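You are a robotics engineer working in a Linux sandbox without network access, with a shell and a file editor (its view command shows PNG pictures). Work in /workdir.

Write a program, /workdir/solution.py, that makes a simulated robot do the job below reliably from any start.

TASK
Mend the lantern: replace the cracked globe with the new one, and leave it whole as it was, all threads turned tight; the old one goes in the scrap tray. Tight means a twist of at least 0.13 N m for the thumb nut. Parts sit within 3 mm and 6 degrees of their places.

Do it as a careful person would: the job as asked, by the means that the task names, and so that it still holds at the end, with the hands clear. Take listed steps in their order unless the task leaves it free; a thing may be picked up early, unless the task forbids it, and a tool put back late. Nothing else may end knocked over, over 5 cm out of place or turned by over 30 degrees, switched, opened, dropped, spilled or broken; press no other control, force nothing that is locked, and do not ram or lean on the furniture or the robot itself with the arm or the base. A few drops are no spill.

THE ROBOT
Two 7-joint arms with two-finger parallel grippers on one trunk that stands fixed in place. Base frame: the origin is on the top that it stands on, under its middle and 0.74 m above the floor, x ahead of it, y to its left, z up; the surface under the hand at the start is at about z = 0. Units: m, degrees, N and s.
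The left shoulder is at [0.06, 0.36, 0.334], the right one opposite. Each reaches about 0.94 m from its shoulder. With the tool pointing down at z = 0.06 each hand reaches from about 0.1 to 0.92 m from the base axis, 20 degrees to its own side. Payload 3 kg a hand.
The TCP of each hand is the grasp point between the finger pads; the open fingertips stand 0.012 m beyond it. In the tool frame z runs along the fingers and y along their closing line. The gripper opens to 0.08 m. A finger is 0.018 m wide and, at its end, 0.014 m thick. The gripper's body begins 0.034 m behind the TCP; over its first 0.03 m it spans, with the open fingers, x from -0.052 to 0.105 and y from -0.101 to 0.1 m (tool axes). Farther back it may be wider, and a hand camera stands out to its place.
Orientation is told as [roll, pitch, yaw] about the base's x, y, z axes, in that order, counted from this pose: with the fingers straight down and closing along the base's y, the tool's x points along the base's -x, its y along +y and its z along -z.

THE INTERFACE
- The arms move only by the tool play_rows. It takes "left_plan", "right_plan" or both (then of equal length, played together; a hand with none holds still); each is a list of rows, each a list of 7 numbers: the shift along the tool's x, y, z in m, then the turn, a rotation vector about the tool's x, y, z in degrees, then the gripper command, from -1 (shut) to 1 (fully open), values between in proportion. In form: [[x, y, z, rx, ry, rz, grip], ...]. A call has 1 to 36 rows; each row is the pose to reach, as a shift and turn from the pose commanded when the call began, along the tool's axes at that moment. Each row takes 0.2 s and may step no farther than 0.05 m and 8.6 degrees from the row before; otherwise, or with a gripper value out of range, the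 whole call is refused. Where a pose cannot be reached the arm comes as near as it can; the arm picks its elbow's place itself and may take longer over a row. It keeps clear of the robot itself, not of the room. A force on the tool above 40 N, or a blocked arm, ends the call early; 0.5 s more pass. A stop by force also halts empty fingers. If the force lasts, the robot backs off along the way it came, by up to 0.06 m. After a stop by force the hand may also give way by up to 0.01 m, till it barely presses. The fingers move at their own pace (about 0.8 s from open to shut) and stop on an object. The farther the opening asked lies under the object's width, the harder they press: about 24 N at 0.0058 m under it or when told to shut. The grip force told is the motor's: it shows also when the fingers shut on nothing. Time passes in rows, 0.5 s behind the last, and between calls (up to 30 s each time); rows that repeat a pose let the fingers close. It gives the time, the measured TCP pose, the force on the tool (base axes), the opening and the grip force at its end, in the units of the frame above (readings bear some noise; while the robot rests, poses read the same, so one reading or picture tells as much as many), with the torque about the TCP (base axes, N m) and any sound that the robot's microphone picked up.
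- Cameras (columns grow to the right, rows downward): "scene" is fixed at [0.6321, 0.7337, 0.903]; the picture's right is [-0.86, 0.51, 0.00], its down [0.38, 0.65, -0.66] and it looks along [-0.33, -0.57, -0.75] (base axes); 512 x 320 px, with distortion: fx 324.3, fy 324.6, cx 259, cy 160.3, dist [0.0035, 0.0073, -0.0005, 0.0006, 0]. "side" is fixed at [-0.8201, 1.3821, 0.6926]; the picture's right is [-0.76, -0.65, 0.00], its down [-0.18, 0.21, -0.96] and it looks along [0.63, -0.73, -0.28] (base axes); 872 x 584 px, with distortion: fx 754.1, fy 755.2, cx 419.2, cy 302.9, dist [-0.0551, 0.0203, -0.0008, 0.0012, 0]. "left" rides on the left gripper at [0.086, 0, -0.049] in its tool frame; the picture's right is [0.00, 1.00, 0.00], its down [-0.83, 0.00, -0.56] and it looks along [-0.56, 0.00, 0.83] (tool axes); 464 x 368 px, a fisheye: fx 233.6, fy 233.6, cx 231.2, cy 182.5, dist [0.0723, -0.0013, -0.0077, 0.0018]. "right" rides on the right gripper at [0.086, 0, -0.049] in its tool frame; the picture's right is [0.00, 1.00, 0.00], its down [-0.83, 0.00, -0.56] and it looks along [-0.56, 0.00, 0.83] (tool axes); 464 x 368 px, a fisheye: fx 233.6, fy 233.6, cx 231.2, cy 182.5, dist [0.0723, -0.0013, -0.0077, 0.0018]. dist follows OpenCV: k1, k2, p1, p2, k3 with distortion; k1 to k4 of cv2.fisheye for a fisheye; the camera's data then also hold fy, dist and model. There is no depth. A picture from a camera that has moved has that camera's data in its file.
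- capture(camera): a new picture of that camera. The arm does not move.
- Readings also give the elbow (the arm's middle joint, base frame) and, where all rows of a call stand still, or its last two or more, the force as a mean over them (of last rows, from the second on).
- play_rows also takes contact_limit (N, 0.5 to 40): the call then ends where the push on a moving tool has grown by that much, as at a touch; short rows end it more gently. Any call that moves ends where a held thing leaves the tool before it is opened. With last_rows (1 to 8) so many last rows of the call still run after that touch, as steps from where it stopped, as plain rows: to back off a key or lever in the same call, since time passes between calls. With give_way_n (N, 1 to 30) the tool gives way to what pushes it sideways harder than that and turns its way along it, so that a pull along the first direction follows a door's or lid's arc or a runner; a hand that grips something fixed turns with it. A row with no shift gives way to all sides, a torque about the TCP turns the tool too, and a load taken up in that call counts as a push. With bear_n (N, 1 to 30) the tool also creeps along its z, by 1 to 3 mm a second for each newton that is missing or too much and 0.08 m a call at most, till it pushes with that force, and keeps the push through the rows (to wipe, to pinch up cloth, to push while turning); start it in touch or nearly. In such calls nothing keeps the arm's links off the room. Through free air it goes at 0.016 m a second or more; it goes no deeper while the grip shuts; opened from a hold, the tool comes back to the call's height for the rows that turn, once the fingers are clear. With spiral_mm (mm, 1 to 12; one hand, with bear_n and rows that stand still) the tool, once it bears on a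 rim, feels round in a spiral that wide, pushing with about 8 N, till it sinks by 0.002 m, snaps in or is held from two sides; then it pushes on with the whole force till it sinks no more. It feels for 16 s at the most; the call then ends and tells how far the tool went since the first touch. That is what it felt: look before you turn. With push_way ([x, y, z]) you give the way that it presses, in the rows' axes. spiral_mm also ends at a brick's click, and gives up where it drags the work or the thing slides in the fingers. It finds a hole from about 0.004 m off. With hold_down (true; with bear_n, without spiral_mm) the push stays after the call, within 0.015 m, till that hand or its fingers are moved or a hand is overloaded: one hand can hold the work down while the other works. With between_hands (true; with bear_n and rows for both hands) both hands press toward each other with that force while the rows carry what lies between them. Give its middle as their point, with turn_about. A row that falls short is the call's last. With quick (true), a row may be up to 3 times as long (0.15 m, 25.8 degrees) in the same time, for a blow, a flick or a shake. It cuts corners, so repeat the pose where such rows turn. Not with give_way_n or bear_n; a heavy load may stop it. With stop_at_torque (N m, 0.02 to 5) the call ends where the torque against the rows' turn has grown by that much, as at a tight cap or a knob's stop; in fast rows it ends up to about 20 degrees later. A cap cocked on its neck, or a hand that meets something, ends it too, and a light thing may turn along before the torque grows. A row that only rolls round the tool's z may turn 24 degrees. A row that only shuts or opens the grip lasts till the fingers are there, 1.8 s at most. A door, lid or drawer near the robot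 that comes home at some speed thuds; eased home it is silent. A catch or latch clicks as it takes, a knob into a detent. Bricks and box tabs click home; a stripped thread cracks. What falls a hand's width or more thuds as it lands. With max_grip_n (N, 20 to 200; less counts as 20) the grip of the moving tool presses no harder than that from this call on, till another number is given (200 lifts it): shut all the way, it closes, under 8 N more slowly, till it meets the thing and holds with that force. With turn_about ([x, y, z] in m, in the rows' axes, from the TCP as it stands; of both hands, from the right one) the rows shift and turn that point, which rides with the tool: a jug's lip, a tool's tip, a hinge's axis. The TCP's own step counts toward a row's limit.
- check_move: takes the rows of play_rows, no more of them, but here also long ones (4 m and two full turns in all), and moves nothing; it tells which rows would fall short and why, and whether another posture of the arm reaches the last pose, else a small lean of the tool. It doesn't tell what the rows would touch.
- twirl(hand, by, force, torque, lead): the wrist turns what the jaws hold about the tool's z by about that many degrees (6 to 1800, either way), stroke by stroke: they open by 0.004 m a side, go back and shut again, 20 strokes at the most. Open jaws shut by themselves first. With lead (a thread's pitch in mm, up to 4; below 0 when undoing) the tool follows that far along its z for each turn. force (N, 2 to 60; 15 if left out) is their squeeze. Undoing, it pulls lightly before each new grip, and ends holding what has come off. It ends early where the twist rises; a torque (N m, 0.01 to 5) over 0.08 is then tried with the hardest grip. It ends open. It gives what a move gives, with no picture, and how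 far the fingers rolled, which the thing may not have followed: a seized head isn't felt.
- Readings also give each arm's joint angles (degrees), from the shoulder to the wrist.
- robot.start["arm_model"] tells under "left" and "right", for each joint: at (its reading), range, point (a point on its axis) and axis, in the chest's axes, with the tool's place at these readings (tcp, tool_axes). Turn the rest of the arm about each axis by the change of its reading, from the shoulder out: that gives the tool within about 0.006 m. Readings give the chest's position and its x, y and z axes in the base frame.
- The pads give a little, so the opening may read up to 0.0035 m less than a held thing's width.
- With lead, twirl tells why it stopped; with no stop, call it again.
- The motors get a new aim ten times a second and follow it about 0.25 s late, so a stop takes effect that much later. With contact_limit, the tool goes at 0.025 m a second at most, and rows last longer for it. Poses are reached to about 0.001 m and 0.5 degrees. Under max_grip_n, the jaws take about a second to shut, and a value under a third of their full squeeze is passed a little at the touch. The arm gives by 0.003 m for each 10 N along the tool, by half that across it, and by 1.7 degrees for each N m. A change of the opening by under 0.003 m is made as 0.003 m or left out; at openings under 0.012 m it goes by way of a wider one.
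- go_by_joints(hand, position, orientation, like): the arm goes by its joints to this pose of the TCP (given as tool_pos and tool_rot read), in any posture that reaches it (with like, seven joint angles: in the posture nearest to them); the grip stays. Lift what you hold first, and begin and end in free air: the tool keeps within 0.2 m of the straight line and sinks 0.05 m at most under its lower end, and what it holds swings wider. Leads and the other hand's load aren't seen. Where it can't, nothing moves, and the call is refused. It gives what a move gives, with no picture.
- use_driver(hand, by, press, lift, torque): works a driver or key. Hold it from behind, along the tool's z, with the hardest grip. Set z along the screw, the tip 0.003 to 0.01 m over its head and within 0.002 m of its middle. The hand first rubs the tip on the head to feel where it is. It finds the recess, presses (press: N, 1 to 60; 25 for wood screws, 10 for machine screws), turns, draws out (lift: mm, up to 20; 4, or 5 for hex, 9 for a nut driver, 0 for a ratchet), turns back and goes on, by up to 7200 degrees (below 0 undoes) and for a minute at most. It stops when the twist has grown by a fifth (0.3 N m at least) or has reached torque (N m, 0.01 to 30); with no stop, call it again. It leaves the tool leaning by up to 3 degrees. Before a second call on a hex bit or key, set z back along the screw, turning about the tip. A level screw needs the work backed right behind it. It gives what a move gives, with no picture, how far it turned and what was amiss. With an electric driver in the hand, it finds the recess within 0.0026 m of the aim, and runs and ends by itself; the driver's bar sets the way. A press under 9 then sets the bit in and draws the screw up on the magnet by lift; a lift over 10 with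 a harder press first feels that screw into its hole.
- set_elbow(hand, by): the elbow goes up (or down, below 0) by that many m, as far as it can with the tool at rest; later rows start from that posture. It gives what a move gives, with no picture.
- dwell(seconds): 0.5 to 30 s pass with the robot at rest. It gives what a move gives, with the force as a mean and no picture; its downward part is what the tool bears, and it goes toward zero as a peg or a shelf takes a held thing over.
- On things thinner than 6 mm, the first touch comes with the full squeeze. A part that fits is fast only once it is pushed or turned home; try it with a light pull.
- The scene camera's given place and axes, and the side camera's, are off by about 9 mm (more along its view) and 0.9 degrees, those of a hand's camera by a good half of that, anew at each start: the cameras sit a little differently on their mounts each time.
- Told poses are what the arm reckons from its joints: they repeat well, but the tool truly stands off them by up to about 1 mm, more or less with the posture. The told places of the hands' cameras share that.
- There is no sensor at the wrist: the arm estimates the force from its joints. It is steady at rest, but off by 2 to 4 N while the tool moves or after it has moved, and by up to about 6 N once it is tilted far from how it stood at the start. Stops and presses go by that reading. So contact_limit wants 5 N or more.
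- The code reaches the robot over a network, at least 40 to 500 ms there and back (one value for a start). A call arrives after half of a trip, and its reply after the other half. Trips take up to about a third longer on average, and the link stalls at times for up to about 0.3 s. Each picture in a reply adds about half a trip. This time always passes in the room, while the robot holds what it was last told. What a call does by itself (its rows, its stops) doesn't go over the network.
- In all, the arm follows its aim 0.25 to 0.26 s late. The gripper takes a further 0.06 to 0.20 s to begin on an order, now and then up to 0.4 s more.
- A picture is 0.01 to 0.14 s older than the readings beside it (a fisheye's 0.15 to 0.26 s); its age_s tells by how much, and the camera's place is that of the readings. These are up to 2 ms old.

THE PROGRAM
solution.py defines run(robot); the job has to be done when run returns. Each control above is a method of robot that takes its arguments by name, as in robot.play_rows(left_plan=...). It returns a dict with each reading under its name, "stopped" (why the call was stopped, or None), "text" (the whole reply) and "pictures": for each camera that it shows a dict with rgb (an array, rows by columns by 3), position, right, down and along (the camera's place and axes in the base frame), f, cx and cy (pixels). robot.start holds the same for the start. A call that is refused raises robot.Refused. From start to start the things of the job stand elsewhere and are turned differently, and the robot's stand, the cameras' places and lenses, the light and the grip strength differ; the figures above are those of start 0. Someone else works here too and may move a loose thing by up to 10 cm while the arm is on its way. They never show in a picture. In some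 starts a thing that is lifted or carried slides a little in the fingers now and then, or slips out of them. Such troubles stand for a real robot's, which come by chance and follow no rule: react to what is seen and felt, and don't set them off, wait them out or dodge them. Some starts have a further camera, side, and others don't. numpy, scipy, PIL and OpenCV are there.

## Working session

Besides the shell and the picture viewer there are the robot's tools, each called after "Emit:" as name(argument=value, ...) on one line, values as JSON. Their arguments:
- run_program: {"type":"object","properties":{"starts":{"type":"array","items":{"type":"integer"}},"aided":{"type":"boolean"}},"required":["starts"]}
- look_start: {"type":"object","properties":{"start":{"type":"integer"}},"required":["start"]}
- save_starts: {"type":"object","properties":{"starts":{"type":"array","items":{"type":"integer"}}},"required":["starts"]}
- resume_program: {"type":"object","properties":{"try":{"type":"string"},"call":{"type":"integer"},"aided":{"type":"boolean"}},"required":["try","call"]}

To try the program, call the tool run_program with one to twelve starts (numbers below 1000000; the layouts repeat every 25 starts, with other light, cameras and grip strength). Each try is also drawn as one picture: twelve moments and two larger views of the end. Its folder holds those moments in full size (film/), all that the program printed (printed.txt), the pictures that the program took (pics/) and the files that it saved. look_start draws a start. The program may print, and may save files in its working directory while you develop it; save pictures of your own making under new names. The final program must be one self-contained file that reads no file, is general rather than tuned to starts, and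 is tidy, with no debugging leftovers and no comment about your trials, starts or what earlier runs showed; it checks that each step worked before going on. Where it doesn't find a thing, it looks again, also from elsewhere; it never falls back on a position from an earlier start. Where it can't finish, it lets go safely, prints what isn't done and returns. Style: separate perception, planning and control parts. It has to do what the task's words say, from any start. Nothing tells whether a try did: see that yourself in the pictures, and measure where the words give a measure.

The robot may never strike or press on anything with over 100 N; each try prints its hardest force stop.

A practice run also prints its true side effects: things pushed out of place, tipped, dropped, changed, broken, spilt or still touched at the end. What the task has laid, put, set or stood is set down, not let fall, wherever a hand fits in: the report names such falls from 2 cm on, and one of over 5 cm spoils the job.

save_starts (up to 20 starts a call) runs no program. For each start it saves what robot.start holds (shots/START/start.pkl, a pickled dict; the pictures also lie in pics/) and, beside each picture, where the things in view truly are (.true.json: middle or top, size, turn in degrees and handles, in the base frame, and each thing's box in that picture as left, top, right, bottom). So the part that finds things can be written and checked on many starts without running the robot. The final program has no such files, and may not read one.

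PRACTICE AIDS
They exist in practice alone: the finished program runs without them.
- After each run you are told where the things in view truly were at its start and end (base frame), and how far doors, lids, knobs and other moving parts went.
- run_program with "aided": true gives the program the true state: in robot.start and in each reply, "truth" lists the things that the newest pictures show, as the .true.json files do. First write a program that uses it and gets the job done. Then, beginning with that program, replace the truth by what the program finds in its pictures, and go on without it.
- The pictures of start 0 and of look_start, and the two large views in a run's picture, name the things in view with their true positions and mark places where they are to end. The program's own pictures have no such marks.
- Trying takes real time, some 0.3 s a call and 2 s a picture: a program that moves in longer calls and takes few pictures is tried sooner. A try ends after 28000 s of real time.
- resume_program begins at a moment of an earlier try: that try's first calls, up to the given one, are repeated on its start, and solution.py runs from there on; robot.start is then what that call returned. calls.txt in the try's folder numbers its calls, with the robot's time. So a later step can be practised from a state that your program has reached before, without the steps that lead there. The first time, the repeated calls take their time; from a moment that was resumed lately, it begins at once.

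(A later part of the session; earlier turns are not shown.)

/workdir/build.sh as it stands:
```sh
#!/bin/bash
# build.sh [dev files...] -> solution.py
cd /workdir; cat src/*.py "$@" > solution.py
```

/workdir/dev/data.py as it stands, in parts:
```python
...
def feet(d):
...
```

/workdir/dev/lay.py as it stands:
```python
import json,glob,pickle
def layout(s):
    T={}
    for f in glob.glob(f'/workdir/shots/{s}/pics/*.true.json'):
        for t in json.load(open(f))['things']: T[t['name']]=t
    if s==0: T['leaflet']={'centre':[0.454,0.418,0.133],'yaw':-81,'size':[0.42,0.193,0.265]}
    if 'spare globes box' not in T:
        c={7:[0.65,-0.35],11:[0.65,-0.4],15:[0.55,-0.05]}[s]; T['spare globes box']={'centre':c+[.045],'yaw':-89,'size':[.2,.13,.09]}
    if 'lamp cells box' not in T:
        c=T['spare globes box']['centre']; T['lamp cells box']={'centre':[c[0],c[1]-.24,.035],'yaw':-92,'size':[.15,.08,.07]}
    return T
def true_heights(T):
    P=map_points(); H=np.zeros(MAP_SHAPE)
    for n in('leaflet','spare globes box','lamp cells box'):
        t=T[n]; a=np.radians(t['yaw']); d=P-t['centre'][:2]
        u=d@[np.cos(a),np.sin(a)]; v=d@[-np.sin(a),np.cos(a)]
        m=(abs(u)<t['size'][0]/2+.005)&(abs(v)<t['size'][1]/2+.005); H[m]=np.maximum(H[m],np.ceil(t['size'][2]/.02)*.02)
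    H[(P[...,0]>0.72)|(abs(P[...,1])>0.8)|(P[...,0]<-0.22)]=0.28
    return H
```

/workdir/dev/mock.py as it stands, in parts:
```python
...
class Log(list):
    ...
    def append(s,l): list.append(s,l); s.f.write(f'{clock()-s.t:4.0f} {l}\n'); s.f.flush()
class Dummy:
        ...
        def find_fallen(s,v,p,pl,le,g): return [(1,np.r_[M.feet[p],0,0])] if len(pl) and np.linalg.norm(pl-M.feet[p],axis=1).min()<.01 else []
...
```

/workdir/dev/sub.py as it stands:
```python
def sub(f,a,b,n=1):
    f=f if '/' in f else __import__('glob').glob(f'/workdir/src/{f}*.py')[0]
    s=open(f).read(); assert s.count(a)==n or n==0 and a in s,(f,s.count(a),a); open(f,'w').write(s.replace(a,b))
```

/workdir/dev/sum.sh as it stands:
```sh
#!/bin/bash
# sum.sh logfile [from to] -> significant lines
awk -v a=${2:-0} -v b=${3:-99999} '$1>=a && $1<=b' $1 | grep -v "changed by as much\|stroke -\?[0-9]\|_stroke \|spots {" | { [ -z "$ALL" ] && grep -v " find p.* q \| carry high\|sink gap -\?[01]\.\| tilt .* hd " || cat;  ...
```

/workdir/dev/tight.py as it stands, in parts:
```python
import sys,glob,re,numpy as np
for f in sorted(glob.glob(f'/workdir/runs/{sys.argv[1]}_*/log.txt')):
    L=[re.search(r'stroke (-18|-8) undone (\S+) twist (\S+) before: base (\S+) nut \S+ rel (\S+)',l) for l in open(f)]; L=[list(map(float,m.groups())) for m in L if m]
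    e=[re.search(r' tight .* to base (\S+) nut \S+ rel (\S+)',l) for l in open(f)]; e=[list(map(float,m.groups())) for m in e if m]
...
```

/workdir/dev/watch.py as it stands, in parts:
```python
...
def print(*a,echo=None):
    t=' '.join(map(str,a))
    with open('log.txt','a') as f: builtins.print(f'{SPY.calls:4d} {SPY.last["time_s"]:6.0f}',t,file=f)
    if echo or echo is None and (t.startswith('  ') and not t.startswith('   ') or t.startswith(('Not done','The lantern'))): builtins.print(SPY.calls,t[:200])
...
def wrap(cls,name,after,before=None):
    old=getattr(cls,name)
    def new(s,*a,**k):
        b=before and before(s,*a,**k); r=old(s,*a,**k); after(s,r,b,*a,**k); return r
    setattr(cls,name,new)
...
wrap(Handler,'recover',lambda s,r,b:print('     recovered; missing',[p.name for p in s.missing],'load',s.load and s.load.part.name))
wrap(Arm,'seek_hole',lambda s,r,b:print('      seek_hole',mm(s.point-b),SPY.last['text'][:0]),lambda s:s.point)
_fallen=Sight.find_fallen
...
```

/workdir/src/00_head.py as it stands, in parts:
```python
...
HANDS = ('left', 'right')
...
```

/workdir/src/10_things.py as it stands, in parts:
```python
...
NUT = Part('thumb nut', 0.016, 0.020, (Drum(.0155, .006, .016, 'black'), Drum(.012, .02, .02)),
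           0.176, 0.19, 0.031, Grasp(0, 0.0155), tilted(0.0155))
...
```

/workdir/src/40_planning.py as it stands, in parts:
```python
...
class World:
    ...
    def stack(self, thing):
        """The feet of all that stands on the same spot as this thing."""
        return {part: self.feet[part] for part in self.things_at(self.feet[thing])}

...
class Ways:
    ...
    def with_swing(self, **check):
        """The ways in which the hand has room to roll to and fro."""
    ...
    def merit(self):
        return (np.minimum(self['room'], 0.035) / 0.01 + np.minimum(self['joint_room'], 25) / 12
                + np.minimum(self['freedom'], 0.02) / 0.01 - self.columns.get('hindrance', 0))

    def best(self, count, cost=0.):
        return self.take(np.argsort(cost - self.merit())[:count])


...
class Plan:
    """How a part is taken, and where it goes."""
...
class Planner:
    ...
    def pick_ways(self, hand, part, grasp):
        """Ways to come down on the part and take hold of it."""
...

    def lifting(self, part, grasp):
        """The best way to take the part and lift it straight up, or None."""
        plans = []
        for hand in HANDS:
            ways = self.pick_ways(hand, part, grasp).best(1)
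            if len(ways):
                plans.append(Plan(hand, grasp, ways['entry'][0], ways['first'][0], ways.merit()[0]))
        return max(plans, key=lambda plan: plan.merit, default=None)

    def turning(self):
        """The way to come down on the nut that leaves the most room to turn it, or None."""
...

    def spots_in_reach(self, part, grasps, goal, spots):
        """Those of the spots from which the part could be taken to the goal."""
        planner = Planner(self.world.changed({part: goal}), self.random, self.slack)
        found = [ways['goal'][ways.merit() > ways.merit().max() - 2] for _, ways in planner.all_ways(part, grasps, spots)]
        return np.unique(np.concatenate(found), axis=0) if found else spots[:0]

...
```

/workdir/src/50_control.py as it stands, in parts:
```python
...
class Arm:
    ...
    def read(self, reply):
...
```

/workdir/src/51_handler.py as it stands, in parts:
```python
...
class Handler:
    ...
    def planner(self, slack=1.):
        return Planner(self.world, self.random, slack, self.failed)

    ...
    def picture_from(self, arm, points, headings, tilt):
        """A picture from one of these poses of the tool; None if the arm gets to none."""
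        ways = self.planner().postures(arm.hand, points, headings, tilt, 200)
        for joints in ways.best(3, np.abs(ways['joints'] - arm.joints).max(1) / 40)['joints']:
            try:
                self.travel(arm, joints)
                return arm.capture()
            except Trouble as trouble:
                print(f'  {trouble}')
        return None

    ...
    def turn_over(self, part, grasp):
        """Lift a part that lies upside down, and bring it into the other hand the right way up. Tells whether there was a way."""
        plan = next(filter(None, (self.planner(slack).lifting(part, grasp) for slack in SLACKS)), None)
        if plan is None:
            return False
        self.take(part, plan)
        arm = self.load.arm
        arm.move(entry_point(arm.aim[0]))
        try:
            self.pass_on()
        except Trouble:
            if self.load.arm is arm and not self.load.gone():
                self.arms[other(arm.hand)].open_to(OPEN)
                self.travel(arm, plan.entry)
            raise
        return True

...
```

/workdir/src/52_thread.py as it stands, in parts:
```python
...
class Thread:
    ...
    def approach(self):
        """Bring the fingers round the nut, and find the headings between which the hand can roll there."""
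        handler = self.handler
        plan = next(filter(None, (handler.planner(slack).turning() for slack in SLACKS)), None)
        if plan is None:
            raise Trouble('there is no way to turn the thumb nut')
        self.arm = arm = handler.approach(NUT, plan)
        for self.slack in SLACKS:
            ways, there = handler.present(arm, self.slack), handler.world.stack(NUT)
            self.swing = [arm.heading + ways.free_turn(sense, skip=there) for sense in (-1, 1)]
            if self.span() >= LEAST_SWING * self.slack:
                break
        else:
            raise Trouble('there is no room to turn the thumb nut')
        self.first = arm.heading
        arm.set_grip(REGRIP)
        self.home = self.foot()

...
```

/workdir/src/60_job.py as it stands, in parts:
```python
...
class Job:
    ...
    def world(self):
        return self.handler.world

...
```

```bash
cd /workdir/dev && cat sub.py; python3 - <<'EOF'
from sub import sub
s=open('/workdir/src/40_planning.py').read()
a=s.index('    def lifting(self'); b=s.index('    def spots_in_reach')
s=s[:a]+'''    def taking(self, part, grasp, swing=False):
        """The best way just to take hold of the part, with room to roll the hand if swing is asked for; or None."""
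        plans = []
        for hand in HANDS:
            ways = self.pick_ways(hand, part, grasp)
            ways = (ways.with_swing(skip=self.world.stack(part)) if swing else ways).best(1)
            if len(ways):
                plans.append(Plan(hand, grasp, ways['entry'][0], ways['first'][0], ways.merit()[0]))
        return max(plans, key=lambda plan: plan.merit, default=None)

'''+s[b:]
open('/workdir/src/40_planning.py','w').write(s)
sub('51','self.planner(slack).lifting(part, grasp)','self.planner(slack).taking(part, grasp)')
sub('52','handler.planner(slack).turning()','handler.planner(slack).taking(NUT, NUT.fit, swing=True)')
sub('60','''            except Trouble as trouble:
                print(f'  {trouble}')
                troubles += 1''','''            except Exception as trouble:    # whatever went wrong, the hands have to be made safe
                print(f'  {trouble}')
                troubles += 1''')
s=open('watch.py').read()
s=s.replace("wrap(Arm,'seek_hole'","import sys\nwrap(Handler,'recover',lambda *a:0,lambda s:sys.exc_info()[0] not in (None,Trouble) and print('CRASH',traceback.format_exc()[-700:],echo=True))\nwrap(Arm,'seek_hole'")
open('watch.py','w').write(s)
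EOF
grep -n "lifting\|turning" *.py | head; sed -n 1,200p mock.py | cut -c1-220
```

```text
def sub(f,a,b,n=1):
    f=f if '/' in f else __import__('glob').glob(f'/workdir/src/{f}*.py')[0]
    s=open(f).read(); assert s.count(a)==n or n==0 and a in s,(f,s.count(a),a); open(f,'w').write(s.replace(a,b))
# kinematic mock of the robot with a true-state Sight; python3 mock.py seed noise starts...
import glob,sys,json,pickle,traceback,builtins
exec(''.join(open(f).read() for f in sorted(glob.glob('/workdir/src/*.py'))))
exec(open('lay.py').read().split('def true_heights')[0])
MAPS=pickle.load(open('maps.pkl','rb'))
import types; clock=time.time; time=types.SimpleNamespace(sleep=lambda s:0)
def true_map(T):
    P=map_points(); H=np.zeros(MAP_SHAPE)
    for n in('leaflet','spare globes box','lamp cells box'):
        t=T[n]; a=np.radians(t['yaw']); d=P[...,:2]-t['centre'][:2]; u=d@[np.cos(a),np.sin(a)]; v=d@[-np.sin(a),np.cos(a)]
        m=(abs(u)<t['size'][0]/2+.005)&(abs(v)<t['size'][1]/2+.005); h=np.full(MAP_SHAPE,.12)
        if n=='leaflet': h=np.clip((v+.11)*3,0.04,.28)
        H[m]=np.maximum(H[m],np.ceil(h[m]/.02)*.02)
    top=(P[...,0]<.7)&(P[...,0]>-.12)&(P[...,1]<.7)&(P[...,1]>min(-.45,T.get('scrap tray',T.get('lamp scrap')).get('centre',T.get('lamp scrap',{}).get('top'))[1]-.17)); H[~top]=np.maximum(H[~top],.06); return H,top
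class Mock:
    class Refused(Exception): pass
    def __init__(s,n,rng,noise):
        s.T=T=layout(n); s.rng=rng; s.noise=noise; s.map=MAPS.get(n) or true_map(T); st=pickle.load(open(f'/workdir/shots/{n}/start.pkl','rb'))
        s.q={h:np.array(st[h+'_joint angles']) for h in HANDS}; s.op={h:.08 for h in HANDS}; s.cmd={h:tool_pose(h,s.q[h]) for h in HANDS}
        L=np.r_[T['thumb nut']['centre'][:2],0]; s.feet={p:L+p.seat*UP for p in WHOLE}; s.feet[NEW_GLOBE]=np.r_[T['new globe']['centre'][:2],0]
        t=T.get('scrap tray'); s.feet[TRAY]=np.r_[(t['centre'] if t else T['lamp scrap']['top'])[:2],0]
        s.held={}; s.undone=-25; s.tz=0; s.t=0; s.start=s.reply(); s.moved=s.slipped=False; s.calls=0
    def reply(s,stop=None):
        r={'stopped':stop,'text':''}
        for h in HANDS:
            p,A=tool_pose(h,s.q[h]); r.update({h+'_tool_pos':p,h+'_tool_rot':Rotation.from_matrix(A@FINGERS_DOWN).as_euler('xyz',degrees=True),h+'_joint angles':s.q[h].copy(),h+'_contact_force':[0,0,0],h+'_torque':[0,0,s
        return r
    def capture(s,camera): return {'pictures':{camera:{'hand':camera}}}
    def go_by_joints(s,hand,position,orientation,like): s.q[hand]=np.array(like); s.cmd[hand]=tool_pose(hand,s.q[hand]); s.t+=2; return s.reply()
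    def floor(s,p,f):
        near=lambda q:q not in s.held and np.hypot(*(f-s.feet[q])[:2])<.004
        if near(LANTERN): return p.seat+(p is NUT)*LEAD*np.clip(s.undone,0,THREAD)
        if p is REFLECTOR and near(OLD_GLOBE): return .063
        return TRAY_FLOOR*(np.hypot(*(f-s.feet[TRAY])[:2])<.04)
    def play_rows(s,left_plan=None,right_plan=None,contact_limit=None,**k):
        h='left' if left_plan else 'right'; o,A=s.cmd[h]; s.t+=.6; last=np.zeros(7); assert 0<len(left_plan or right_plan)<37
        for r in np.array(left_plan or right_plan):
            s.t+=.2; p=o+A@r[:3]; B=A@Rotation.from_rotvec(r[3:6],degrees=True).as_matrix(); B0=s.cmd[h][1]
            d=Rotation.from_matrix(B0.T@B).as_rotvec(degrees=True); assert np.linalg.norm(p-s.cmd[h][0])<.0501 and (np.linalg.norm(d)<8.6 or abs(d[2])<24 and np.linalg.norm(d[:2])<.01 and np.linalg.norm(p-s.cmd[h][0])<1e
            want=(r[6]+1)*.04; stop=None
            if s.held and want>.01:
                q=next(iter(s.held)); dz=s.floor(q,s.feet[q])-s.feet[q][2]
                if dz<-.003: print('   [drop]',q.name,dz)
                for x in s.held: s.feet[x]=s.feet[x]+dz*UP
                s.held={}; s.tz=0
            if not s.held:
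                s.op[h]=want
                for q,f in s.feet.items():
                    if want<.01 and q.fit and np.hypot(*(p-f)[:2])<.006 and any(abs(p[2]-f[2]-g.height)<.002 for g in (q.fit,)+q.loose) and not(q is OLD_GLOBE and np.hypot(*(s.feet[GUARD]-f)[:2])<.01):
                        s.held={x:s.feet[x]-p for x in [q]+[REFLECTOR]*bool(q is OLD_GLOBE and np.hypot(*(s.feet[REFLECTOR]-f)[:2])<.01)}; s.op[h]=q.width; s.z0=f[2]; break
            if s.held:
                q=next(iter(s.held)); f=p+s.held[q]; fl=s.floor(q,f)
                if q is NUT and fl>.1 and f[2]<.185: s.undone=min(THREAD,s.undone-d[2]); s.tz=.012*min(max(-s.undone,0),20)*np.sign(d[2]) if abs(d[2])>.1 else s.tz
                if f[2]<fl-1e-4 and contact_limit: p=p+(fl-f[2])*UP; stop='touch'
                for x,e in s.held.items(): s.feet[x]=p+e
                if s.noise and not s.slipped and f[2]>s.z0+.03 and s.rng.random()<.01:
                    s.slipped=True; print('   [slip]',q.name)
                    for x,e in s.held.items(): s.feet[x]=p+e+(fl-f[2])*UP
                    s.held={}; s.op[h]=0; stop='the held thing left the tool'
            j,miss,_=solve_ik(h,s.q[h][None],p[None],B[None],6); s.q[h]=j[0]; s.cmd[h]=(p,B)
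            if miss[0]>.003: print('   [short]',miss)
            if stop: return s.reply(stop)
        return s.reply()
class Log(list):
    def __init__(s,f): s.f=open(f,'w'); s.t=clock()
    def append(s,l): list.append(s,l); s.f.write(f'{clock()-s.t:4.0f} {l}\n'); s.f.flush()
class Dummy:
    def without(s,p): return s
def patch(M):
    global table_top,clutter_heights,Sight,covered,edge_density
    edge_density=lambda v,t:0*map_points()[...,0]
    covered=lambda v,a:np.array(list(M.feet.values()))*LEVEL
    table_top=lambda v:M.map[1]; clutter_heights=lambda v,t,f:M.map[0]
    class S:
        def __init__(s,p): pass
        def view(s,h,p,o=0): return Dummy()
        def search(s,v,st,a,o): p=next(iter(st)); return (M.feet[p]-st[p])*LEVEL
        def find(s,v,st,sh,o=(),g=0):
            p=min(st,key=lambda p:st[p][2])
            if M.noise and not M.moved and not M.held and M.rng.random()<(.002 if NUT in st and LANTERN in st else .06):
                W=World(*M.map).changed(M.feet); here=W.things_at(M.feet[p]); big=max(here,key=lambda p:p.radius)
                for _ in range(50):
                    d=M.rng.uniform(.04,.1)*level(M.rng.uniform(0,360)); f=M.feet[p]+d
                    if W.distance(f[None]*LEVEL+.03*UP)[0]>big.radius+.01 and all(np.hypot(*(f-g)[:2])>big.radius+q.radius+.02 for q,g in W.others(here)):
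                        for q in here: M.feet[q]=M.feet[q]+d
                        M.moved=True; print('   [moved]',p.name,f.round(2)); break
            d=(M.feet[p]-st[p])*LEVEL; return d if abs(d).max()<.13 else None
        def shows(s,v,st,p): return np.linalg.norm(M.feet[p]-st[p])<.005
        def find_fallen(s,v,p,pl,le,g): return [(1,np.r_[M.feet[p],0,0])] if len(pl) and np.linalg.norm(pl-M.feet[p],axis=1).min()<.01 else []
        def raised(s,v,st): return M.undone<THREAD
        def hold(s,v,st): p=next(iter(st)); return M.feet[p]-st[p],0.
    Sight=S
if __name__=='__main__':
    seed,noise=int(sys.argv[1]),int(sys.argv[2])
    for n in map(int,sys.argv[3:]):
        log=Log(f'/workdir/pics/mock_{seed}_{n}.txt'); print=lambda *a:log.append(' '.join(map(str,a))); M=Mock(n,np.random.default_rng(seed*100+n),noise); patch(M); t=clock()
        job=Job(M); job.handler.random=np.random.default_rng(seed); mp=Handler.take
        def take(part,plan): log.append(f'   {plan.hand} tilt {plan.grasp.tilt} hd {plan.heading} goal {plan.goal.round(2)} merit {plan.merit:.1f}'); mp(job.handler,part,plan)
        def carry(way): log.append(f'   merit high {way["high"]} turn {way["turn"]} effort {way["effort"]:.1f}'); Handler.carry(job.handler,way)
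        job.handler.carry=carry
        def check_way(arm,point,turn=0.,**check):
            try: Handler.check_way(job.handler,arm,point,turn,**check)
            except Trouble:
                q=arm.joints[None]; W=job.handler.world
                for sh in np.linspace(0,1,5):
                    q,miss,fr=solve_ik(arm.hand,q,(arm.aim[0]+sh*(point-arm.aim[0]))[None],tool_axes(np.array([arm.heading+sh*turn]),np.array([arm.tilt])),2)
                    b=arm_balls(arm.hand,q)[0][0]; d=(W.distance(b)-BALL_RADIUS)[4:]
                    log.append(f'   merit why {q.round()} miss {miss.round(4)} free {fr.round(4)} jr {joint_room(q).round()} room {W.clearance(arm.hand,q,**check).round(4)} field {d.min():.3f}@{d.argmin()+4} nothings {W.
                log.append(f'   merit by {[x.name for x in traceback.extract_stack()][-5:]} {job.handler.attempt and job.handler.attempt[1].entry.round()}')
                raise
        job.handler.check_way=check_way
        job.handler.take=take
        try: job.run()
        except Exception: log.append('  CRASH '+traceback.format_exc()[-900:])
        builtins.print(n,f'cpu {clock()-t:.0f} t {M.t:.0f} nut {M.undone:.0f} spots {len(job.spots or ())} takes {sum(" tilt " in l for l in log)} high {sum("high True" in l for l in log)}',log[-1][:40],[l.strip() for l 
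```

```bash
cd /workdir/dev && python3 - <<'EOF'
from sub import sub
sub('./mock.py',"def find_fallen(s,v,p,pl,le,g): return [(1,np.r_[M.feet[p],0,0])] if len(pl)","def find_fallen(s,v,p,pl,le,g): return [(1,np.r_[M.feet[p],0,0])] if p in M.feet and le==0 and len(pl)")
EOF
(OMP_NUM_THREADS=1 python3 mock.py 1 1 3 | cut -c1-300) & (OMP_NUM_THREADS=1 python3 mock.py 2 0 22 | cut -c1-300); wait; cd ..; ./build.sh dev/watch.py; python3 -c "exec(open('solution.py').read())"
```

```text
22 cpu 62 t 773 nut -34 spots 5 takes 12 high 4 The lantern is mended. []
3 cpu 79 t 684 nut -34 spots 5 takes 10 high 1 The lantern is mended. ['[slip] thumb nut', 'the right hand did not get there: the held thing left the tool', '[moved] tray [ 0.06 -0.14  0.  ]', 'the cracked globe has been moved']
```

Emit:
run_program(starts=[115,116,117,118,119,120,121,122,123,124,126,133], aided=true)

```text
start 115: the program ran to its end; ended at 1097 s after 788 calls; force stops 0; side effects: none; picture: runs/044_start115/film.png
truly, at the start (base frame, m): lantern base middle [0.047, 0.186, 0.095], turned -103.0 degrees; new globe middle [0.225, 0.073, 0.035], turned 104.0 degrees; wire guard middle [0.048, 0.188, 0.101], turned -103.0 degrees; lantern hood middle [0.048, 0.188, 0.158], turned -103.0 degrees; thumb nut middle [0.048, 0.188, 0.186], turned -103.0 degrees; cracked globe middle [0.048, 0.188, 0.087], turned -103.0 degrees; lamp scrap top [0.13, -0.183, 0.004], turned -71.0 degrees; leaflet middle [0.467, 0.325, 0.133], turned -74.0 degrees; lamp cells box middle [0.55, -0.29, 0.035], turned -92.0 degrees
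truly, at the end (base frame, m): lantern base middle [0.045, 0.17, 0.095], turned -110.0 degrees; new globe middle [0.045, 0.172, 0.087], turned 86.0 degrees; lantern reflector middle [0.045, 0.173, 0.125], turned 125.0 degrees; wire guard middle [0.045, 0.173, 0.1], turned -111.0 degrees; lantern hood middle [0.045, 0.173, 0.158], turned -111.0 degrees; thumb nut middle [0.046, 0.173, 0.186], turned 100.0 degrees; cracked globe middle [0.128, -0.182, 0.039], turned -122.0 degrees; lamp scrap top [0.13, -0.183, 0.004], turned -71.0 degrees
782     tight -58 from base -91.0 nut 160.0 rel 251.0 z 0.193 to base -110.0 nut 100.0 rel 210.0 z 0.186
788 The lantern is mended.

start 116: the program ran to its end; ended at 1115 s after 625 calls; force stops 0; side effects: none; picture: runs/044_start116/film.png
truly, at the start (base frame, m): lantern base middle [0.131, -0.125, 0.095], turned -84.0 degrees; new globe middle [0.358, -0.354, 0.035], turned 97.0 degrees; lantern reflector middle [0.131, -0.122, 0.126], turned -84.0 degrees; wire guard middle [0.131, -0.122, 0.101], turned -84.0 degrees; lantern hood middle [0.131, -0.122, 0.158], turned -84.0 degrees; thumb nut middle [0.131, -0.122, 0.186], turned -84.0 degrees; cracked globe middle [0.131, -0.122, 0.087], turned -84.0 degrees; lamp scrap top [0.143, -0.551, 0.004], turned -125.0 degrees; leaflet middle [0.504, 0.167, 0.133], turned -71.0 degrees; scrap tray middle [0.143, -0.551, 0.018], turned -125.0 degrees
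truly, at the end (base frame, m): lantern base middle [0.127, -0.138, 0.095], turned -101.0 degrees; new globe middle [0.126, -0.135, 0.087], turned 151.0 degrees; lantern reflector middle [0.127, -0.135, 0.125], turned 169.0 degrees; wire guard middle [0.127, -0.135, 0.101], turned -102.0 degrees; lantern hood middle [0.127, -0.135, 0.158], turned -101.0 degrees; thumb nut middle [0.127, -0.135, 0.186], turned 30.0 degrees; cracked globe middle [0.144, -0.553, 0.039], turned -125.0 degrees; lamp scrap top [0.143, -0.551, 0.004], turned -125.0 degrees; line spool middle [0.26, 0.92, 0.029], turned -90.0 degrees
622     tight -58 from base -79.0 nut 76.0 rel 155.0 z 0.193 to base -101.0 nut 30.0 rel 131.0 z 0.186
625 The lantern is mended.

start 117: the program ran to its end; ended at 1078 s after 691 calls; force stops 0; side effects: none; picture: runs/044_start117/film.png
truly, at the start (base frame, m): lantern base middle [0.191, 0.092, 0.095], turned -56.0 degrees; new globe middle [0.217, 0.228, 0.035], turned -72.0 degrees; lantern reflector middle [0.189, 0.094, 0.126], turned -56.0 degrees; wire guard middle [0.189, 0.094, 0.101], turned -56.0 degrees; lantern hood middle [0.189, 0.094, 0.158], turned -56.0 degrees; thumb nut middle [0.189, 0.094, 0.186], turned -56.0 degrees; cracked globe middle [0.189, 0.094, 0.087], turned -56.0 degrees; lamp scrap top [0.16, -0.065, 0.004], turned -173.0 degrees; spare globes box middle [0.6, -0.05, 0.045], turned -89.0 degrees; leaflet middle [0.437, 0.522, 0.133], turned -70.0 degrees; lamp cells box middle [0.6, -0.29, 0.035], turned -92.0 degrees
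truly, at the end (base frame, m): lantern base middle [0.198, 0.101, 0.095], turned -62.0 degrees; new globe middle [0.197, 0.104, 0.087], turned -100.0 degrees; lantern reflector middle [0.197, 0.104, 0.125], turned -90.0 degrees; wire guard middle [0.197, 0.104, 0.1], turned -61.0 degrees; lantern hood middle [0.197, 0.104, 0.158], turned -63.0 degrees; thumb nut middle [0.197, 0.104, 0.186], turned 37.0 degrees; cracked globe middle [0.159, -0.06, 0.039], turned -35.0 degrees; lamp scrap top [0.16, -0.065, 0.004], turned -173.0 degrees
688     tight -86 from base -35.0 nut 107.0 rel 142.0 z 0.193 to base -62.0 nut 37.0 rel 99.0 z 0.186
691 The lantern is mended.

start 118: the program ran to its end; ended at 1021 s after 704 calls; force stops 0; side effects: none; picture: runs/044_start118/film.png
truly, at the start (base frame, m): lantern base middle [0.17, 0.196, 0.095], turned -94.0 degrees; new globe middle [0.029, 0.105, 0.035], turned -114.0 degrees; lantern reflector middle [0.17, 0.199, 0.126], turned -94.0 degrees; wire guard middle [0.17, 0.199, 0.101], turned -94.0 degrees; lantern hood middle [0.17, 0.199, 0.158], turned -94.0 degrees; thumb nut middle [0.17, 0.199, 0.186], turned -94.0 degrees; cracked globe middle [0.17, 0.199, 0.087], turned -94.0 degrees; lamp scrap top [0.142, -0.061, 0.004], turned -105.0 degrees; leaflet middle [0.432, 0.428, 0.133], turned -109.0 degrees; spare globes box middle [0.55, -0.1, 0.045], turned -89.0 degrees
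truly, at the end (base frame, m): lantern base middle [0.168, 0.212, 0.095], turned -98.0 degrees; new globe middle [0.169, 0.215, 0.087], turned 123.0 degrees; lantern reflector middle [0.169, 0.215, 0.125], turned 126.0 degrees; wire guard middle [0.169, 0.215, 0.101], turned -98.0 degrees; lantern hood middle [0.169, 0.215, 0.158], turned 52.0 degrees; thumb nut middle [0.168, 0.215, 0.186], turned 172.0 degrees; cracked globe middle [0.141, -0.059, 0.039], turned -65.0 degrees; lamp scrap top [0.141, -0.061, 0.004], turned -105.0 degrees
700     tight -34 from base -80.0 nut -152.0 rel 288.0 z 0.193 to base -98.0 nut 172.0 rel 270.0 z 0.186
704 The lantern is mended.

start 119: the program ran to its end; ended at 1448 s after 932 calls; force stops 0; side effects: none; picture: runs/044_start119/film.png
truly, at the start (base frame, m): lantern base middle [0.097, 0.191, 0.095], turned -74.0 degrees; new globe middle [0.201, 0.206, 0.035], turned -13.0 degrees; wire guard middle [0.096, 0.194, 0.101], turned -74.0 degrees; lantern hood middle [0.096, 0.194, 0.158], turned -74.0 degrees; thumb nut middle [0.096, 0.194, 0.186], turned -74.0 degrees; cracked globe middle [0.096, 0.194, 0.087], turned -74.0 degrees; lamp scrap top [0.108, -0.139, 0.004], turned -116.0 degrees; leaflet middle [0.421, 0.51, 0.133], turned -90.0 degrees; spare globes box middle [0.55, -0.05, 0.045], turned -89.0 degrees
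truly, at the end (base frame, m): lantern base middle [0.102, 0.21, 0.095], turned -95.0 degrees; new globe middle [0.103, 0.213, 0.087], turned -42.0 degrees; wire guard middle [0.103, 0.213, 0.101], turned -104.0 degrees; lantern hood middle [0.103, 0.212, 0.158], turned -128.0 degrees; thumb nut middle [0.102, 0.213, 0.186], turned 138.0 degrees; cracked globe middle [0.105, -0.137, 0.039], turned -82.0 degrees; lamp scrap top [0.108, -0.139, 0.004], turned -116.0 degrees; scrap tray middle [0.108, -0.139, 0.018], turned -116.0 degrees
533   there is no way for the right arm
534   there is no way for the right arm
535   there is no way for the right arm
536   there is no way for the right arm
537   there is no way for the right arm
538   there is no way for the right arm
539   there is no way for the right arm
540   there is no way for the right arm
541   there is no way for the right arm
542   there is no way for the right arm
932   there is no way for the left arm
932   there is no way for the left arm
932   there is no way for the left arm
932   there is no way for the left arm
932   there is no way for the left arm
932 Not done: tighten the thumb nut

start 120: the program ran to its end; ended at 910 s after 637 calls; force stops 0; side effects: none; picture: runs/044_start120/film.png
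truly, at the start (base frame, m): lantern base middle [0.303, -0.281, 0.095], turned -64.0 degrees; new globe middle [0.118, -0.146, 0.035], turned -10.0 degrees; wire guard middle [0.302, -0.279, 0.101], turned -64.0 degrees; lantern hood middle [0.302, -0.279, 0.158], turned -64.0 degrees; thumb nut middle [0.302, -0.279, 0.186], turned -64.0 degrees; cracked globe middle [0.302, -0.279, 0.087], turned -64.0 degrees; lamp scrap top [0.142, -0.536, 0.004], turned -91.0 degrees; leaflet middle [0.594, 0.073, 0.133], turned -78.0 degrees; scrap tray middle [0.142, -0.536, 0.018], turned -91.0 degrees
truly, at the end (base frame, m): lantern base middle [0.313, -0.275, 0.095], turned -55.0 degrees; new globe middle [0.311, -0.273, 0.087], turned 35.0 degrees; lantern reflector middle [0.311, -0.273, 0.125], turned -71.0 degrees; wire guard middle [0.311, -0.273, 0.101], turned -56.0 degrees; lantern hood middle [0.312, -0.273, 0.158], turned -56.0 degrees; thumb nut middle [0.311, -0.273, 0.186], turned 166.0 degrees; cracked globe middle [0.149, -0.533, 0.039], turned -69.0 degrees; lamp scrap top [0.142, -0.536, 0.004], turned -91.0 degrees; line spool middle [0.26, 0.92, 0.029], turned -90.0 degrees
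633     tight -16 from base -54.0 nut -171.0 rel 243.0 z 0.193 to base -55.0 nut 166.0 rel 221.0 z 0.186
637 The lantern is mended.

start 121: the program ran to its end; ended at 965 s after 732 calls; force stops 0; side effects: none; picture: runs/044_start121/film.png
truly, at the start (base frame, m): lantern base middle [0.108, -0.189, 0.095], turned -111.0 degrees; new globe middle [0.242, -0.384, 0.035], turned -29.0 degrees; wire guard middle [0.109, -0.186, 0.101], turned -111.0 degrees; lantern hood middle [0.109, -0.186, 0.158], turned -111.0 degrees; thumb nut middle [0.109, -0.186, 0.186], turned -111.0 degrees; cracked globe middle [0.109, -0.186, 0.087], turned -111.0 degrees; lamp scrap top [0.26, -0.557, 0.004], turned -110.0 degrees; leaflet middle [0.558, 0.109, 0.133], turned -83.0 degrees; scrap tray middle [0.26, -0.557, 0.018], turned -110.0 degrees; spare globes box middle [0.65, -0.4, 0.045], turned -89.0 degrees; lamp cells box middle [0.65, -0.64, 0.035], turned -92.0 degrees
truly, at the end (base frame, m): lantern base middle [0.115, -0.186, 0.095], turned -122.0 degrees; new globe middle [0.117, -0.184, 0.087], turned -48.0 degrees; wire guard middle [0.117, -0.184, 0.1], turned -123.0 degrees; lantern hood middle [0.117, -0.184, 0.158], turned -94.0 degrees; thumb nut middle [0.116, -0.184, 0.186], turned 77.0 degrees; cracked globe middle [0.257, -0.557, 0.039], turned -59.0 degrees; lamp scrap top [0.26, -0.557, 0.004], turned -110.0 degrees
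729     tight -60 from base -103.0 nut 136.0 rel 239.0 z 0.193 to base -122.0 nut 77.0 rel 199.0 z 0.186
732 The lantern is mended.

start 122: the program ran to its end; ended at 1059 s after 754 calls; force stops 0; side effects: none; picture: runs/044_start122/film.png
truly, at the start (base frame, m): lantern base middle [0.237, 0.213, 0.095], turned -145.0 degrees; new globe middle [0.077, 0.229, 0.035], turned -170.0 degrees; wire guard middle [0.239, 0.215, 0.101], turned -145.0 degrees; lantern hood middle [0.239, 0.215, 0.158], turned -145.0 degrees; thumb nut middle [0.239, 0.215, 0.186], turned -145.0 degrees; cracked globe middle [0.239, 0.215, 0.087], turned -145.0 degrees; lamp scrap top [0.168, -0.078, 0.004], turned -66.0 degrees; lamp cells box middle [0.6, -0.29, 0.035], turned -92.0 degrees; leaflet middle [0.587, 0.295, 0.133], turned -90.0 degrees
truly, at the end (base frame, m): lantern base middle [0.245, 0.217, 0.095], turned -148.0 degrees; new globe middle [0.248, 0.218, 0.087], turned 176.0 degrees; wire guard middle [0.248, 0.218, 0.1], turned -150.0 degrees; lantern hood middle [0.248, 0.219, 0.158], turned -150.0 degrees; thumb nut middle [0.247, 0.219, 0.186], turned 15.0 degrees; cracked globe middle [0.166, -0.079, 0.039], turned -120.0 degrees; lamp scrap top [0.168, -0.078, 0.004], turned -66.0 degrees
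751     tight -60 from base -135.0 nut 68.0 rel 203.0 z 0.193 to base -148.0 nut 15.0 rel 163.0 z 0.186
754 The lantern is mended.

start 123: the program ran to its end; ended at 514 s after 319 calls; force stops 0; side effects: none; picture: runs/044_start123/film.png
truly, at the start (base frame, m): lantern base middle [0.153, -0.111, 0.095], turned -27.0 degrees; new globe middle [0.292, 0.059, 0.035], turned -11.0 degrees; lantern reflector middle [0.15, -0.11, 0.126], turned -27.0 degrees; wire guard middle [0.15, -0.11, 0.101], turned -27.0 degrees; lantern hood middle [0.15, -0.11, 0.158], turned -27.0 degrees; thumb nut middle [0.15, -0.11, 0.186], turned -27.0 degrees; cracked globe middle [0.15, -0.11, 0.087], turned -27.0 degrees; lamp scrap top [0.304, -0.312, 0.004], turned -126.0 degrees; scrap tray middle [0.304, -0.312, 0.018], turned -126.0 degrees; leaflet middle [0.619, 0.228, 0.133], turned -88.0 degrees; lamp cells box middle [0.65, -0.44, 0.035], turned -92.0 degrees; spare globes box middle [0.65, -0.2, 0.045], turned -89.0 degrees
truly, at the end (base frame, m): lantern base middle [0.155, -0.118, 0.095], turned -14.0 degrees; new globe middle [0.292, 0.059, 0.035], turned -11.0 degrees; lantern reflector middle [0.415, -0.173, 0.011], turned 27.0 degrees; wire guard middle [0.153, 0.151, 0.048], turned -17.0 degrees; lantern hood middle [0.482, -0.27, 0.018], turned -13.0 degrees; thumb nut middle [0.182, 0.03, 0.01], turned -135.0 degrees; cracked globe middle [0.152, -0.117, 0.087], turned -11.0 degrees; lamp scrap top [0.304, -0.312, 0.004], turned -126.0 degrees
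252   the cracked globe has slipped out of the fingers
316   there is no way to stand the cracked globe up
316   there is no way to stand the cracked globe up
316   there is no way to stand the cracked globe up
316   there is no way to stand the cracked globe up
316   there is no way to stand the cracked globe up
316   there is no way to stand the cracked globe up
316   there is no way to stand the cracked globe up
316   there is no way to stand the cracked globe up
316   there is no way to stand the cracked globe up
316   there is no way to stand the cracked globe up
316   there is no way to stand the cracked globe up
316   there is no way to stand the cracked globe up
316   there is no way to stand the cracked globe up
316   there is no way to stand the cracked globe up
319 Not done: stand the cracked globe up; stand the reflector up; put on the new globe; put on the reflector; put the cracked globe in the tray; put on the guard; put on the hood; put on the thumb nut; ti

start 124: the program ran to its end; ended at 1048 s after 655 calls; force stops 0; side effects: none; picture: runs/044_start124/film.png
truly, at the start (base frame, m): lantern base middle [0.257, 0.194, 0.095], turned -121.0 degrees; new globe middle [0.102, 0.216, 0.035], turned 10.0 degrees; wire guard middle [0.259, 0.197, 0.101], turned -121.0 degrees; lantern hood middle [0.259, 0.197, 0.158], turned -121.0 degrees; thumb nut middle [0.259, 0.197, 0.186], turned -121.0 degrees; cracked globe middle [0.259, 0.197, 0.087], turned -121.0 degrees; lamp scrap top [0.171, 0.008, 0.004], turned -92.0 degrees; spare globes box middle [0.55, 0.0, 0.045], turned -89.0 degrees; leaflet middle [0.486, 0.481, 0.133], turned -84.0 degrees; lamp cells box middle [0.55, -0.24, 0.035], turned -92.0 degrees
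truly, at the end (base frame, m): lantern base middle [0.265, 0.185, 0.095], turned -124.0 degrees; new globe middle [0.267, 0.187, 0.087], turned 10.0 degrees; lantern reflector middle [0.267, 0.187, 0.125], turned -109.0 degrees; wire guard middle [0.267, 0.187, 0.101], turned -123.0 degrees; lantern hood middle [0.267, 0.186, 0.158], turned -123.0 degrees; thumb nut middle [0.267, 0.187, 0.186], turned 58.0 degrees; cracked globe middle [0.17, 0.011, 0.039], turned -108.0 degrees; lamp scrap top [0.171, 0.008, 0.004], turned -92.0 degrees
370   the cracked globe has been moved
650     tight -34 from base -109.0 nut 91.0 rel 200.0 z 0.193 to base -124.0 nut 58.0 rel 182.0 z 0.186
655 The lantern is mended.

start 126: the program ran to its end; ended at 944 s after 642 calls; force stops 0; side effects: none; picture: runs/044_start126/film.png
truly, at the start (base frame, m): lantern base middle [0.216, 0.091, 0.095], turned -98.0 degrees; new globe middle [0.098, -0.007, 0.035], turned -36.0 degrees; lantern reflector middle [0.217, 0.093, 0.126], turned -98.0 degrees; wire guard middle [0.217, 0.093, 0.101], turned -98.0 degrees; lantern hood middle [0.217, 0.093, 0.158], turned -98.0 degrees; thumb nut middle [0.217, 0.093, 0.186], turned -98.0 degrees; cracked globe middle [0.217, 0.093, 0.087], turned -98.0 degrees; lamp scrap top [0.314, -0.241, 0.004], turned -102.0 degrees; spare globes box middle [0.65, -0.1, 0.045], turned -89.0 degrees; leaflet middle [0.526, 0.433, 0.133], turned -78.0 degrees; lamp cells box middle [0.65, -0.34, 0.035], turned -92.0 degrees
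truly, at the end (base frame, m): lantern base middle [0.212, 0.094, 0.095], turned -111.0 degrees; new globe middle [0.214, 0.097, 0.087], turned -141.0 degrees; lantern reflector middle [0.214, 0.097, 0.125], turned -112.0 degrees; wire guard middle [0.213, 0.097, 0.1], turned -109.0 degrees; lantern hood middle [0.213, 0.096, 0.158], turned -108.0 degrees; thumb nut middle [0.213, 0.096, 0.186], turned 93.0 degrees; cracked globe middle [0.312, -0.24, 0.039], turned -96.0 degrees; lamp scrap top [0.314, -0.241, 0.004], turned -102.0 degrees
338   the cracked globe has been moved
638     tight -58 from base -96.0 nut 148.0 rel 244.0 z 0.193 to base -111.0 nut 93.0 rel 204.0 z 0.186
642 The lantern is mended.

start 133: the program ran to its end; ended at 1748 s after 1147 calls; force stops 0; side effects: none; picture: runs/044_start133/film.png
truly, at the start (base frame, m): lantern base middle [0.022, 0.207, 0.095], turned -79.0 degrees; new globe middle [0.184, 0.235, 0.035], turned 46.0 degrees; wire guard middle [0.022, 0.21, 0.101], turned -79.0 degrees; lantern hood middle [0.022, 0.21, 0.158], turned -79.0 degrees; thumb nut middle [0.022, 0.21, 0.186], turned -79.0 degrees; cracked globe middle [0.022, 0.21, 0.087], turned -79.0 degrees; lamp scrap top [0.175, 0.032, 0.004], turned -174.0 degrees; spare globes box middle [0.55, 0.0, 0.045], turned -89.0 degrees; leaflet middle [0.407, 0.547, 0.133], turned -78.0 degrees; lamp cells box middle [0.55, -0.24, 0.035], turned -92.0 degrees
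truly, at the end (base frame, m): lantern base middle [0.026, 0.218, 0.095], turned -98.0 degrees; new globe middle [0.026, 0.222, 0.087], turned -18.0 degrees; wire guard middle [0.026, 0.221, 0.101], turned -93.0 degrees; lantern hood middle [0.026, 0.221, 0.158], turned -37.0 degrees; thumb nut middle [0.026, 0.221, 0.186], turned 97.0 degrees; cracked globe middle [0.173, 0.026, 0.039], turned -93.0 degrees; lamp scrap top [0.175, 0.032, 0.004], turned -174.0 degrees
643   the hood has been moved
1142     tight -74 from base -78.0 nut 139.0 rel 217.0 z 0.193 to base -98.0 nut 97.0 rel 195.0 z 0.186
1147 The lantern is mended.
```

```bash
cd /workdir; bash dev/sum.sh runs/044_start119/log.txt | awk '!(/no way for/ && c++>1) && !(/recovered/ && d++>2)' | cut -c1-150 | tail -50; echo; ALL=1 W=200 bash dev/sum.sh runs/044_start123/log.txt 240 316 | head -40
```

```text
 0 0 find the things and mend the lantern
 38 64 undo the thumb nut
 340 510 undone 2410 base -67.0 nut -167.0 rel 260.0 z 0.193
 340 510 take off the thumb nut
 358 542 take off the hood
 376 575 take off the guard
 395 612 take off the cracked globe
 415 656 put on the new globe
 447 717 put on the reflector
 479 776 put the cracked globe in the tray
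 504 822 put on the guard
 532 878 put on the hood
 533 881 there is no way for the right arm
 533 881 recovered; missing [] load None
 533 881 put on the hood
 534 885 there is no way for the right arm
 534 885 recovered; missing [] load None
 534 885 put on the hood
 535 888 recovered; missing [] load None
 535 888 put on the hood
 536 892 put on the hood
 537 896 put on the hood
 538 899 put on the hood
 539 903 put on the hood
 540 906 put on the hood
 541 910 put on the hood
 542 914 put on the hood
 567 958 put on the thumb nut
 585 989 sink gap 5.4 off [-0.4, 0.3, 5.4] force [ 1.9 -0.2 1.8]
 586 989 hold p085_r_held thumb nut [0.6, 1.5, 0.1] lean -0.0 true ([-0.1, -0.4, 0.1], 0)
 587 989 [stop] row 3 (right hand): it sank and bears again, or is held from two sides
 587 994 seek_hole [-0.9, -1.6, -5.3] 
 592 1000 tighten the thumb nut
 932 1448 tighten the thumb nut
 932 1448 tighten the thumb nut
 932 1448 tighten the thumb nut
 932 1448 tighten the thumb nut
 932 1448 Not done: tighten the thumb nut

 240 359 find p034_r_left guard 1 shift [3.6, 0.1, -0.7] q 0.65 top 0.65 err [0.6, -0.9]
 241 360 take off the cracked globe
 241 360 right tilt 75 hd 225.0 goal [ 0.39 -0.18 0. ] merit 1.2
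 243 365 find p035_r_look lantern 4 shift [0.1, 0.5, 0.6] q 0.57 top 0.71 err [1.8, -0.4]
 245 367 find p036_r_look lantern 4 shift [-0.9, -0.0, 0.2] q 0.58 top 0.68 err [0.9, -0.4]
 248 373 carry high False turn 45.0 goal [ 0.39 -0.18 0. ]
 252 383 the cracked globe has slipped out of the fingers
 255 392 recovered; missing ['cracked globe', 'reflector'] load None
 255 392 look for the cracked globe
 259 397 [truth] p037_r_seek cracked globe off [-238.0, 63.0, 52.0] tilt 0
 259 397 [truth] p037_r_seek reflector off [25.0, 7.0, -62.5] tilt 0
 262 401 [truth] p038_r_seek cracked globe off [-238.0, 63.0, 52.0] tilt 0
 262 401 [truth] p038_r_seek reflector off [25.0, 7.0, -62.5] tilt 0
 262 401 find p038_r_seek cracked globe 2 NONE
 262 401 fallen p038_r_seek cracked globe fine 2 0.10 [0.418, -0.183, -0.0] [2.0, 0.0] true [0.152, -0.117, 0.087] 0
 262 401 fallen p038_r_seek cracked globe fine 2 0.07 [0.411, -0.177, -0.0] [171.0, 91.0] true [0.152, -0.117, 0.087] 0
 265 405 [truth] p039_r_survey cracked globe off [-238.0, 63.0, 52.0] tilt 0
 265 405 [truth] p039_r_survey reflector off [25.0, 7.0, -62.5] tilt 0
 268 408 [truth] p040_r_survey cracked globe off [-238.0, 63.0, 52.0] tilt 0
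 268 408 [truth] p040_r_survey reflector off [25.0, 7.0, -62.5] tilt 0
 271 412 [truth] p041_r_survey cracked globe off [-238.0, 63.0, 52.0] tilt 0
 271 412 [truth] p041_r_survey reflector off [25.0, 7.0, -62.5] tilt 0
 274 415 [truth] p042_r_survey cracked globe off [-238.0, 63.0, 52.0] tilt 0
 274 415 [truth] p042_r_survey reflector off [25.0, 7.0, -62.5] tilt 0
 279 423 [truth] p043_l_survey cracked globe off [-238.0, 63.0, 52.0] tilt 0
 279 423 [truth] p043_l_survey reflector off [25.0, 7.0, -62.5] tilt 0
 283 429 [truth] p044_l_survey cracked globe off [-238.0, 63.0, 52.0] tilt 0
 283 429 [truth] p044_l_survey reflector off [25.0, 7.0, -62.5] tilt 0
 287 433 [truth] p045_l_survey cracked globe off [-238.0, 63.0, 52.0] tilt 0
 287 433 [truth] p045_l_survey reflector off [25.0, 7.0, -62.5] tilt 0
 292 439 [truth] p046_l_survey cracked globe off [-238.0, 63.0, 52.0] tilt 0
 292 439 [truth] p046_l_survey reflector off [25.0, 7.0, -62.5] tilt 0
 292 439 fallen p046_l_survey cracked globe coarse 8 0.27 [0.631, -0.493, -0.0] [-82.0, -0.0] 0.26 [0.633, -0.393, 0.0] [-4.0, -0.0] true [0.152, -0.117, 0.087] 0
 292 439 fallen p046_l_survey cracked globe coarse 8 0.50 [0.659, -0.495, 0.001] [181.0, 97.0] 0.46 [0.66, -0.495, 0.001] [183.0, 95.0] true [0.152, -0.117, 0.087] 0
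 292 439 fallen p046_l_survey cracked globe coarse 8 0.35 [0.154, -0.119, 0.051] [-14.0, 0.0] 0.35 [0.154, -0.119, 0.051] [-13.0, -0.0] true [0.152, -0.117, 0.087] 0
 292 439 fallen p046_l_survey cracked globe coarse 8 0.34 [0.152, -0.117, 0.05] [-34.0, 6.0] 0.34 [0.153, -0.117, 0.05] [-35.0, 6.0] true [0.152, -0.117, 0.087] 0
 298 467 [truth] p047_r_seek cracked globe off [-238.0, 63.0, 52.0] tilt 0
 298 467 [truth] p047_r_seek reflector off [25.0, 7.0, -62.5] tilt 0
 302 473 [truth] p048_r_seek cracked globe off [-238.0, 63.0, 52.0] tilt 0
 302 473 [truth] p048_r_seek reflector off [25.0, 7.0, -62.5] tilt 0
```

```bash
cd /workdir && ALL=1 W=200 bash dev/sum.sh runs/044_start123/log.txt 302 316 | grep -v truth | head -16; sed -n 248,256p runs/044_start123/calls.txt | cut -c1-330; echo; ALL=1 W=150 bash dev/sum.sh runs/044_start119/log.txt 528 546 | grep -v "recovered\|put on\|no way"; tail -32 runs/044_start119/log.txt | head -14 | cut -c1-150; grep -c "stroke -" runs/044_start119/log.txt; ls runs/044_start123/film | head -20
```

```text
 302 473 fallen p048_r_seek cracked globe fine 2 0.29 [0.633, -0.493, -0.0] [-15.0, -0.0] true [0.152, -0.117, 0.087] 0
 302 473 fallen p048_r_seek cracked globe fine 2 0.29 [0.643, -0.483, 0.0] [177.0, 90.0] true [0.152, -0.117, 0.087] 0
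 309 482 fallen p050_r_seek cracked globe fine 2 0.28 [0.653, -0.395, 0.001] [-18.0, 0.0] true [0.152, -0.117, 0.087] 0
 309 482 fallen p050_r_seek cracked globe fine 2 0.35 [0.663, -0.396, 0.001] [-3.0, 85.0] true [0.152, -0.117, 0.087] 0
 309 482 look for the reflector
 316 491 fallen p052_r_seek reflector fine 2 0.75 [0.414, -0.174, 0.001] [-3.0, 0.0] true [0.415, -0.173, 0.011] 0
 316 491 fallen p052_r_seek reflector fine 2 0.75 [0.414, -0.174, 0.002] [2.0, 180.0] true [0.415, -0.173, 0.011] 0
 316 491 stand the cracked globe up
 316 491 there is no way to stand the cracked globe up
 316 491 recovered; missing [] load None
 316 491 stand the cracked globe up
 316 491 there is no way to stand the cracked globe up
 316 491 recovered; missing [] load None
 316 491 stand the cracked globe up
 316 491 there is no way to stand the cracked globe up
 316 491 recovered; missing [] load None
248 372.8 s play_rows
249 374.1 s play_rows
250 376.4 s play_rows
251 379.9 s play_rows
252 382.7 s play_rows
253 383.9 s play_rows
254 391.6 s play_rows
255 392.4 s play_rows
256 394.1 s go_by_joints

 528 873 sink gap 1.0 off [0.5, -1.4, 1.0] force [ 2.5 -4.1 0.7]
 531 876 find p077_r_left lantern 5 shift [-0.0, -0.7, 0.4] q 0.48 top 0.57 err [1.5, 1.2]
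 888   1392       stroke -18 undone 0 twist 0.03 before: base -80.0 nut -172.0 rel 268.0 z 0.186
 890   1393       find p123_r_stroke lantern 7 shift [0.6, 0.5, 0.8] q 0.59 top 0.49 err [2.0, 0.9]
 897   1404       stroke -18 undone -18 twist 0.08 before: base -82.0 nut 170.0 rel 252.0 z 0.186
 898   1404       find p124_r_stroke lantern 7 shift [-0.3, 1.1, 0.6] q 0.62 top 0.49 err [1.6, 0.9]
 904   1413       stroke -8 undone -26 twist 0.1 before: base -87.0 nut 162.0 rel 249.0 z 0.186
 905   1413       find p125_r_stroke lantern 7 shift [1.7, 2.0, 0.5] q 0.62 top 0.47 err [1.0, -0.1]
 911   1422       stroke -8 undone -34 twist 0.08 before: base -89.0 nut 154.0 rel 243.0 z 0.186
 912   1422       find p126_r_stroke lantern 7 shift [-0.5, 1.3, 0.4] q 0.62 top 0.46 err [1.4, 0.2]
 919   1431       stroke -8 undone -42 twist 0.13 before: base -93.0 nut 146.0 rel 239.0 z 0.186
 920   1431       find p127_r_stroke lantern 7 shift [1.5, 2.1, 0.4] q 0.61 top 0.43 err [1.7, 0.4]
 927   1442       stroke -8 undone -50 twist 0.1 before: base -95.0 nut 138.0 rel 233.0 z 0.186
 931   1446       find p128_r_left lantern 7 shift [0.8, 1.4, 0.2] q 0.72 top 0.69 err [1.4, 0.8]
 932   1448      right tilt 0 hd 270.0 goal False merit 3.1
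 932   1448   there is no way for the left arm
40
00_0s.png
01_24s.png
02_49s.png
03_92s.png
04_116s.png
05_148s.png
06_185s.png
07_230s.png
08_288s.png
09_338s.png
10_419s.png
11_514s.png
```

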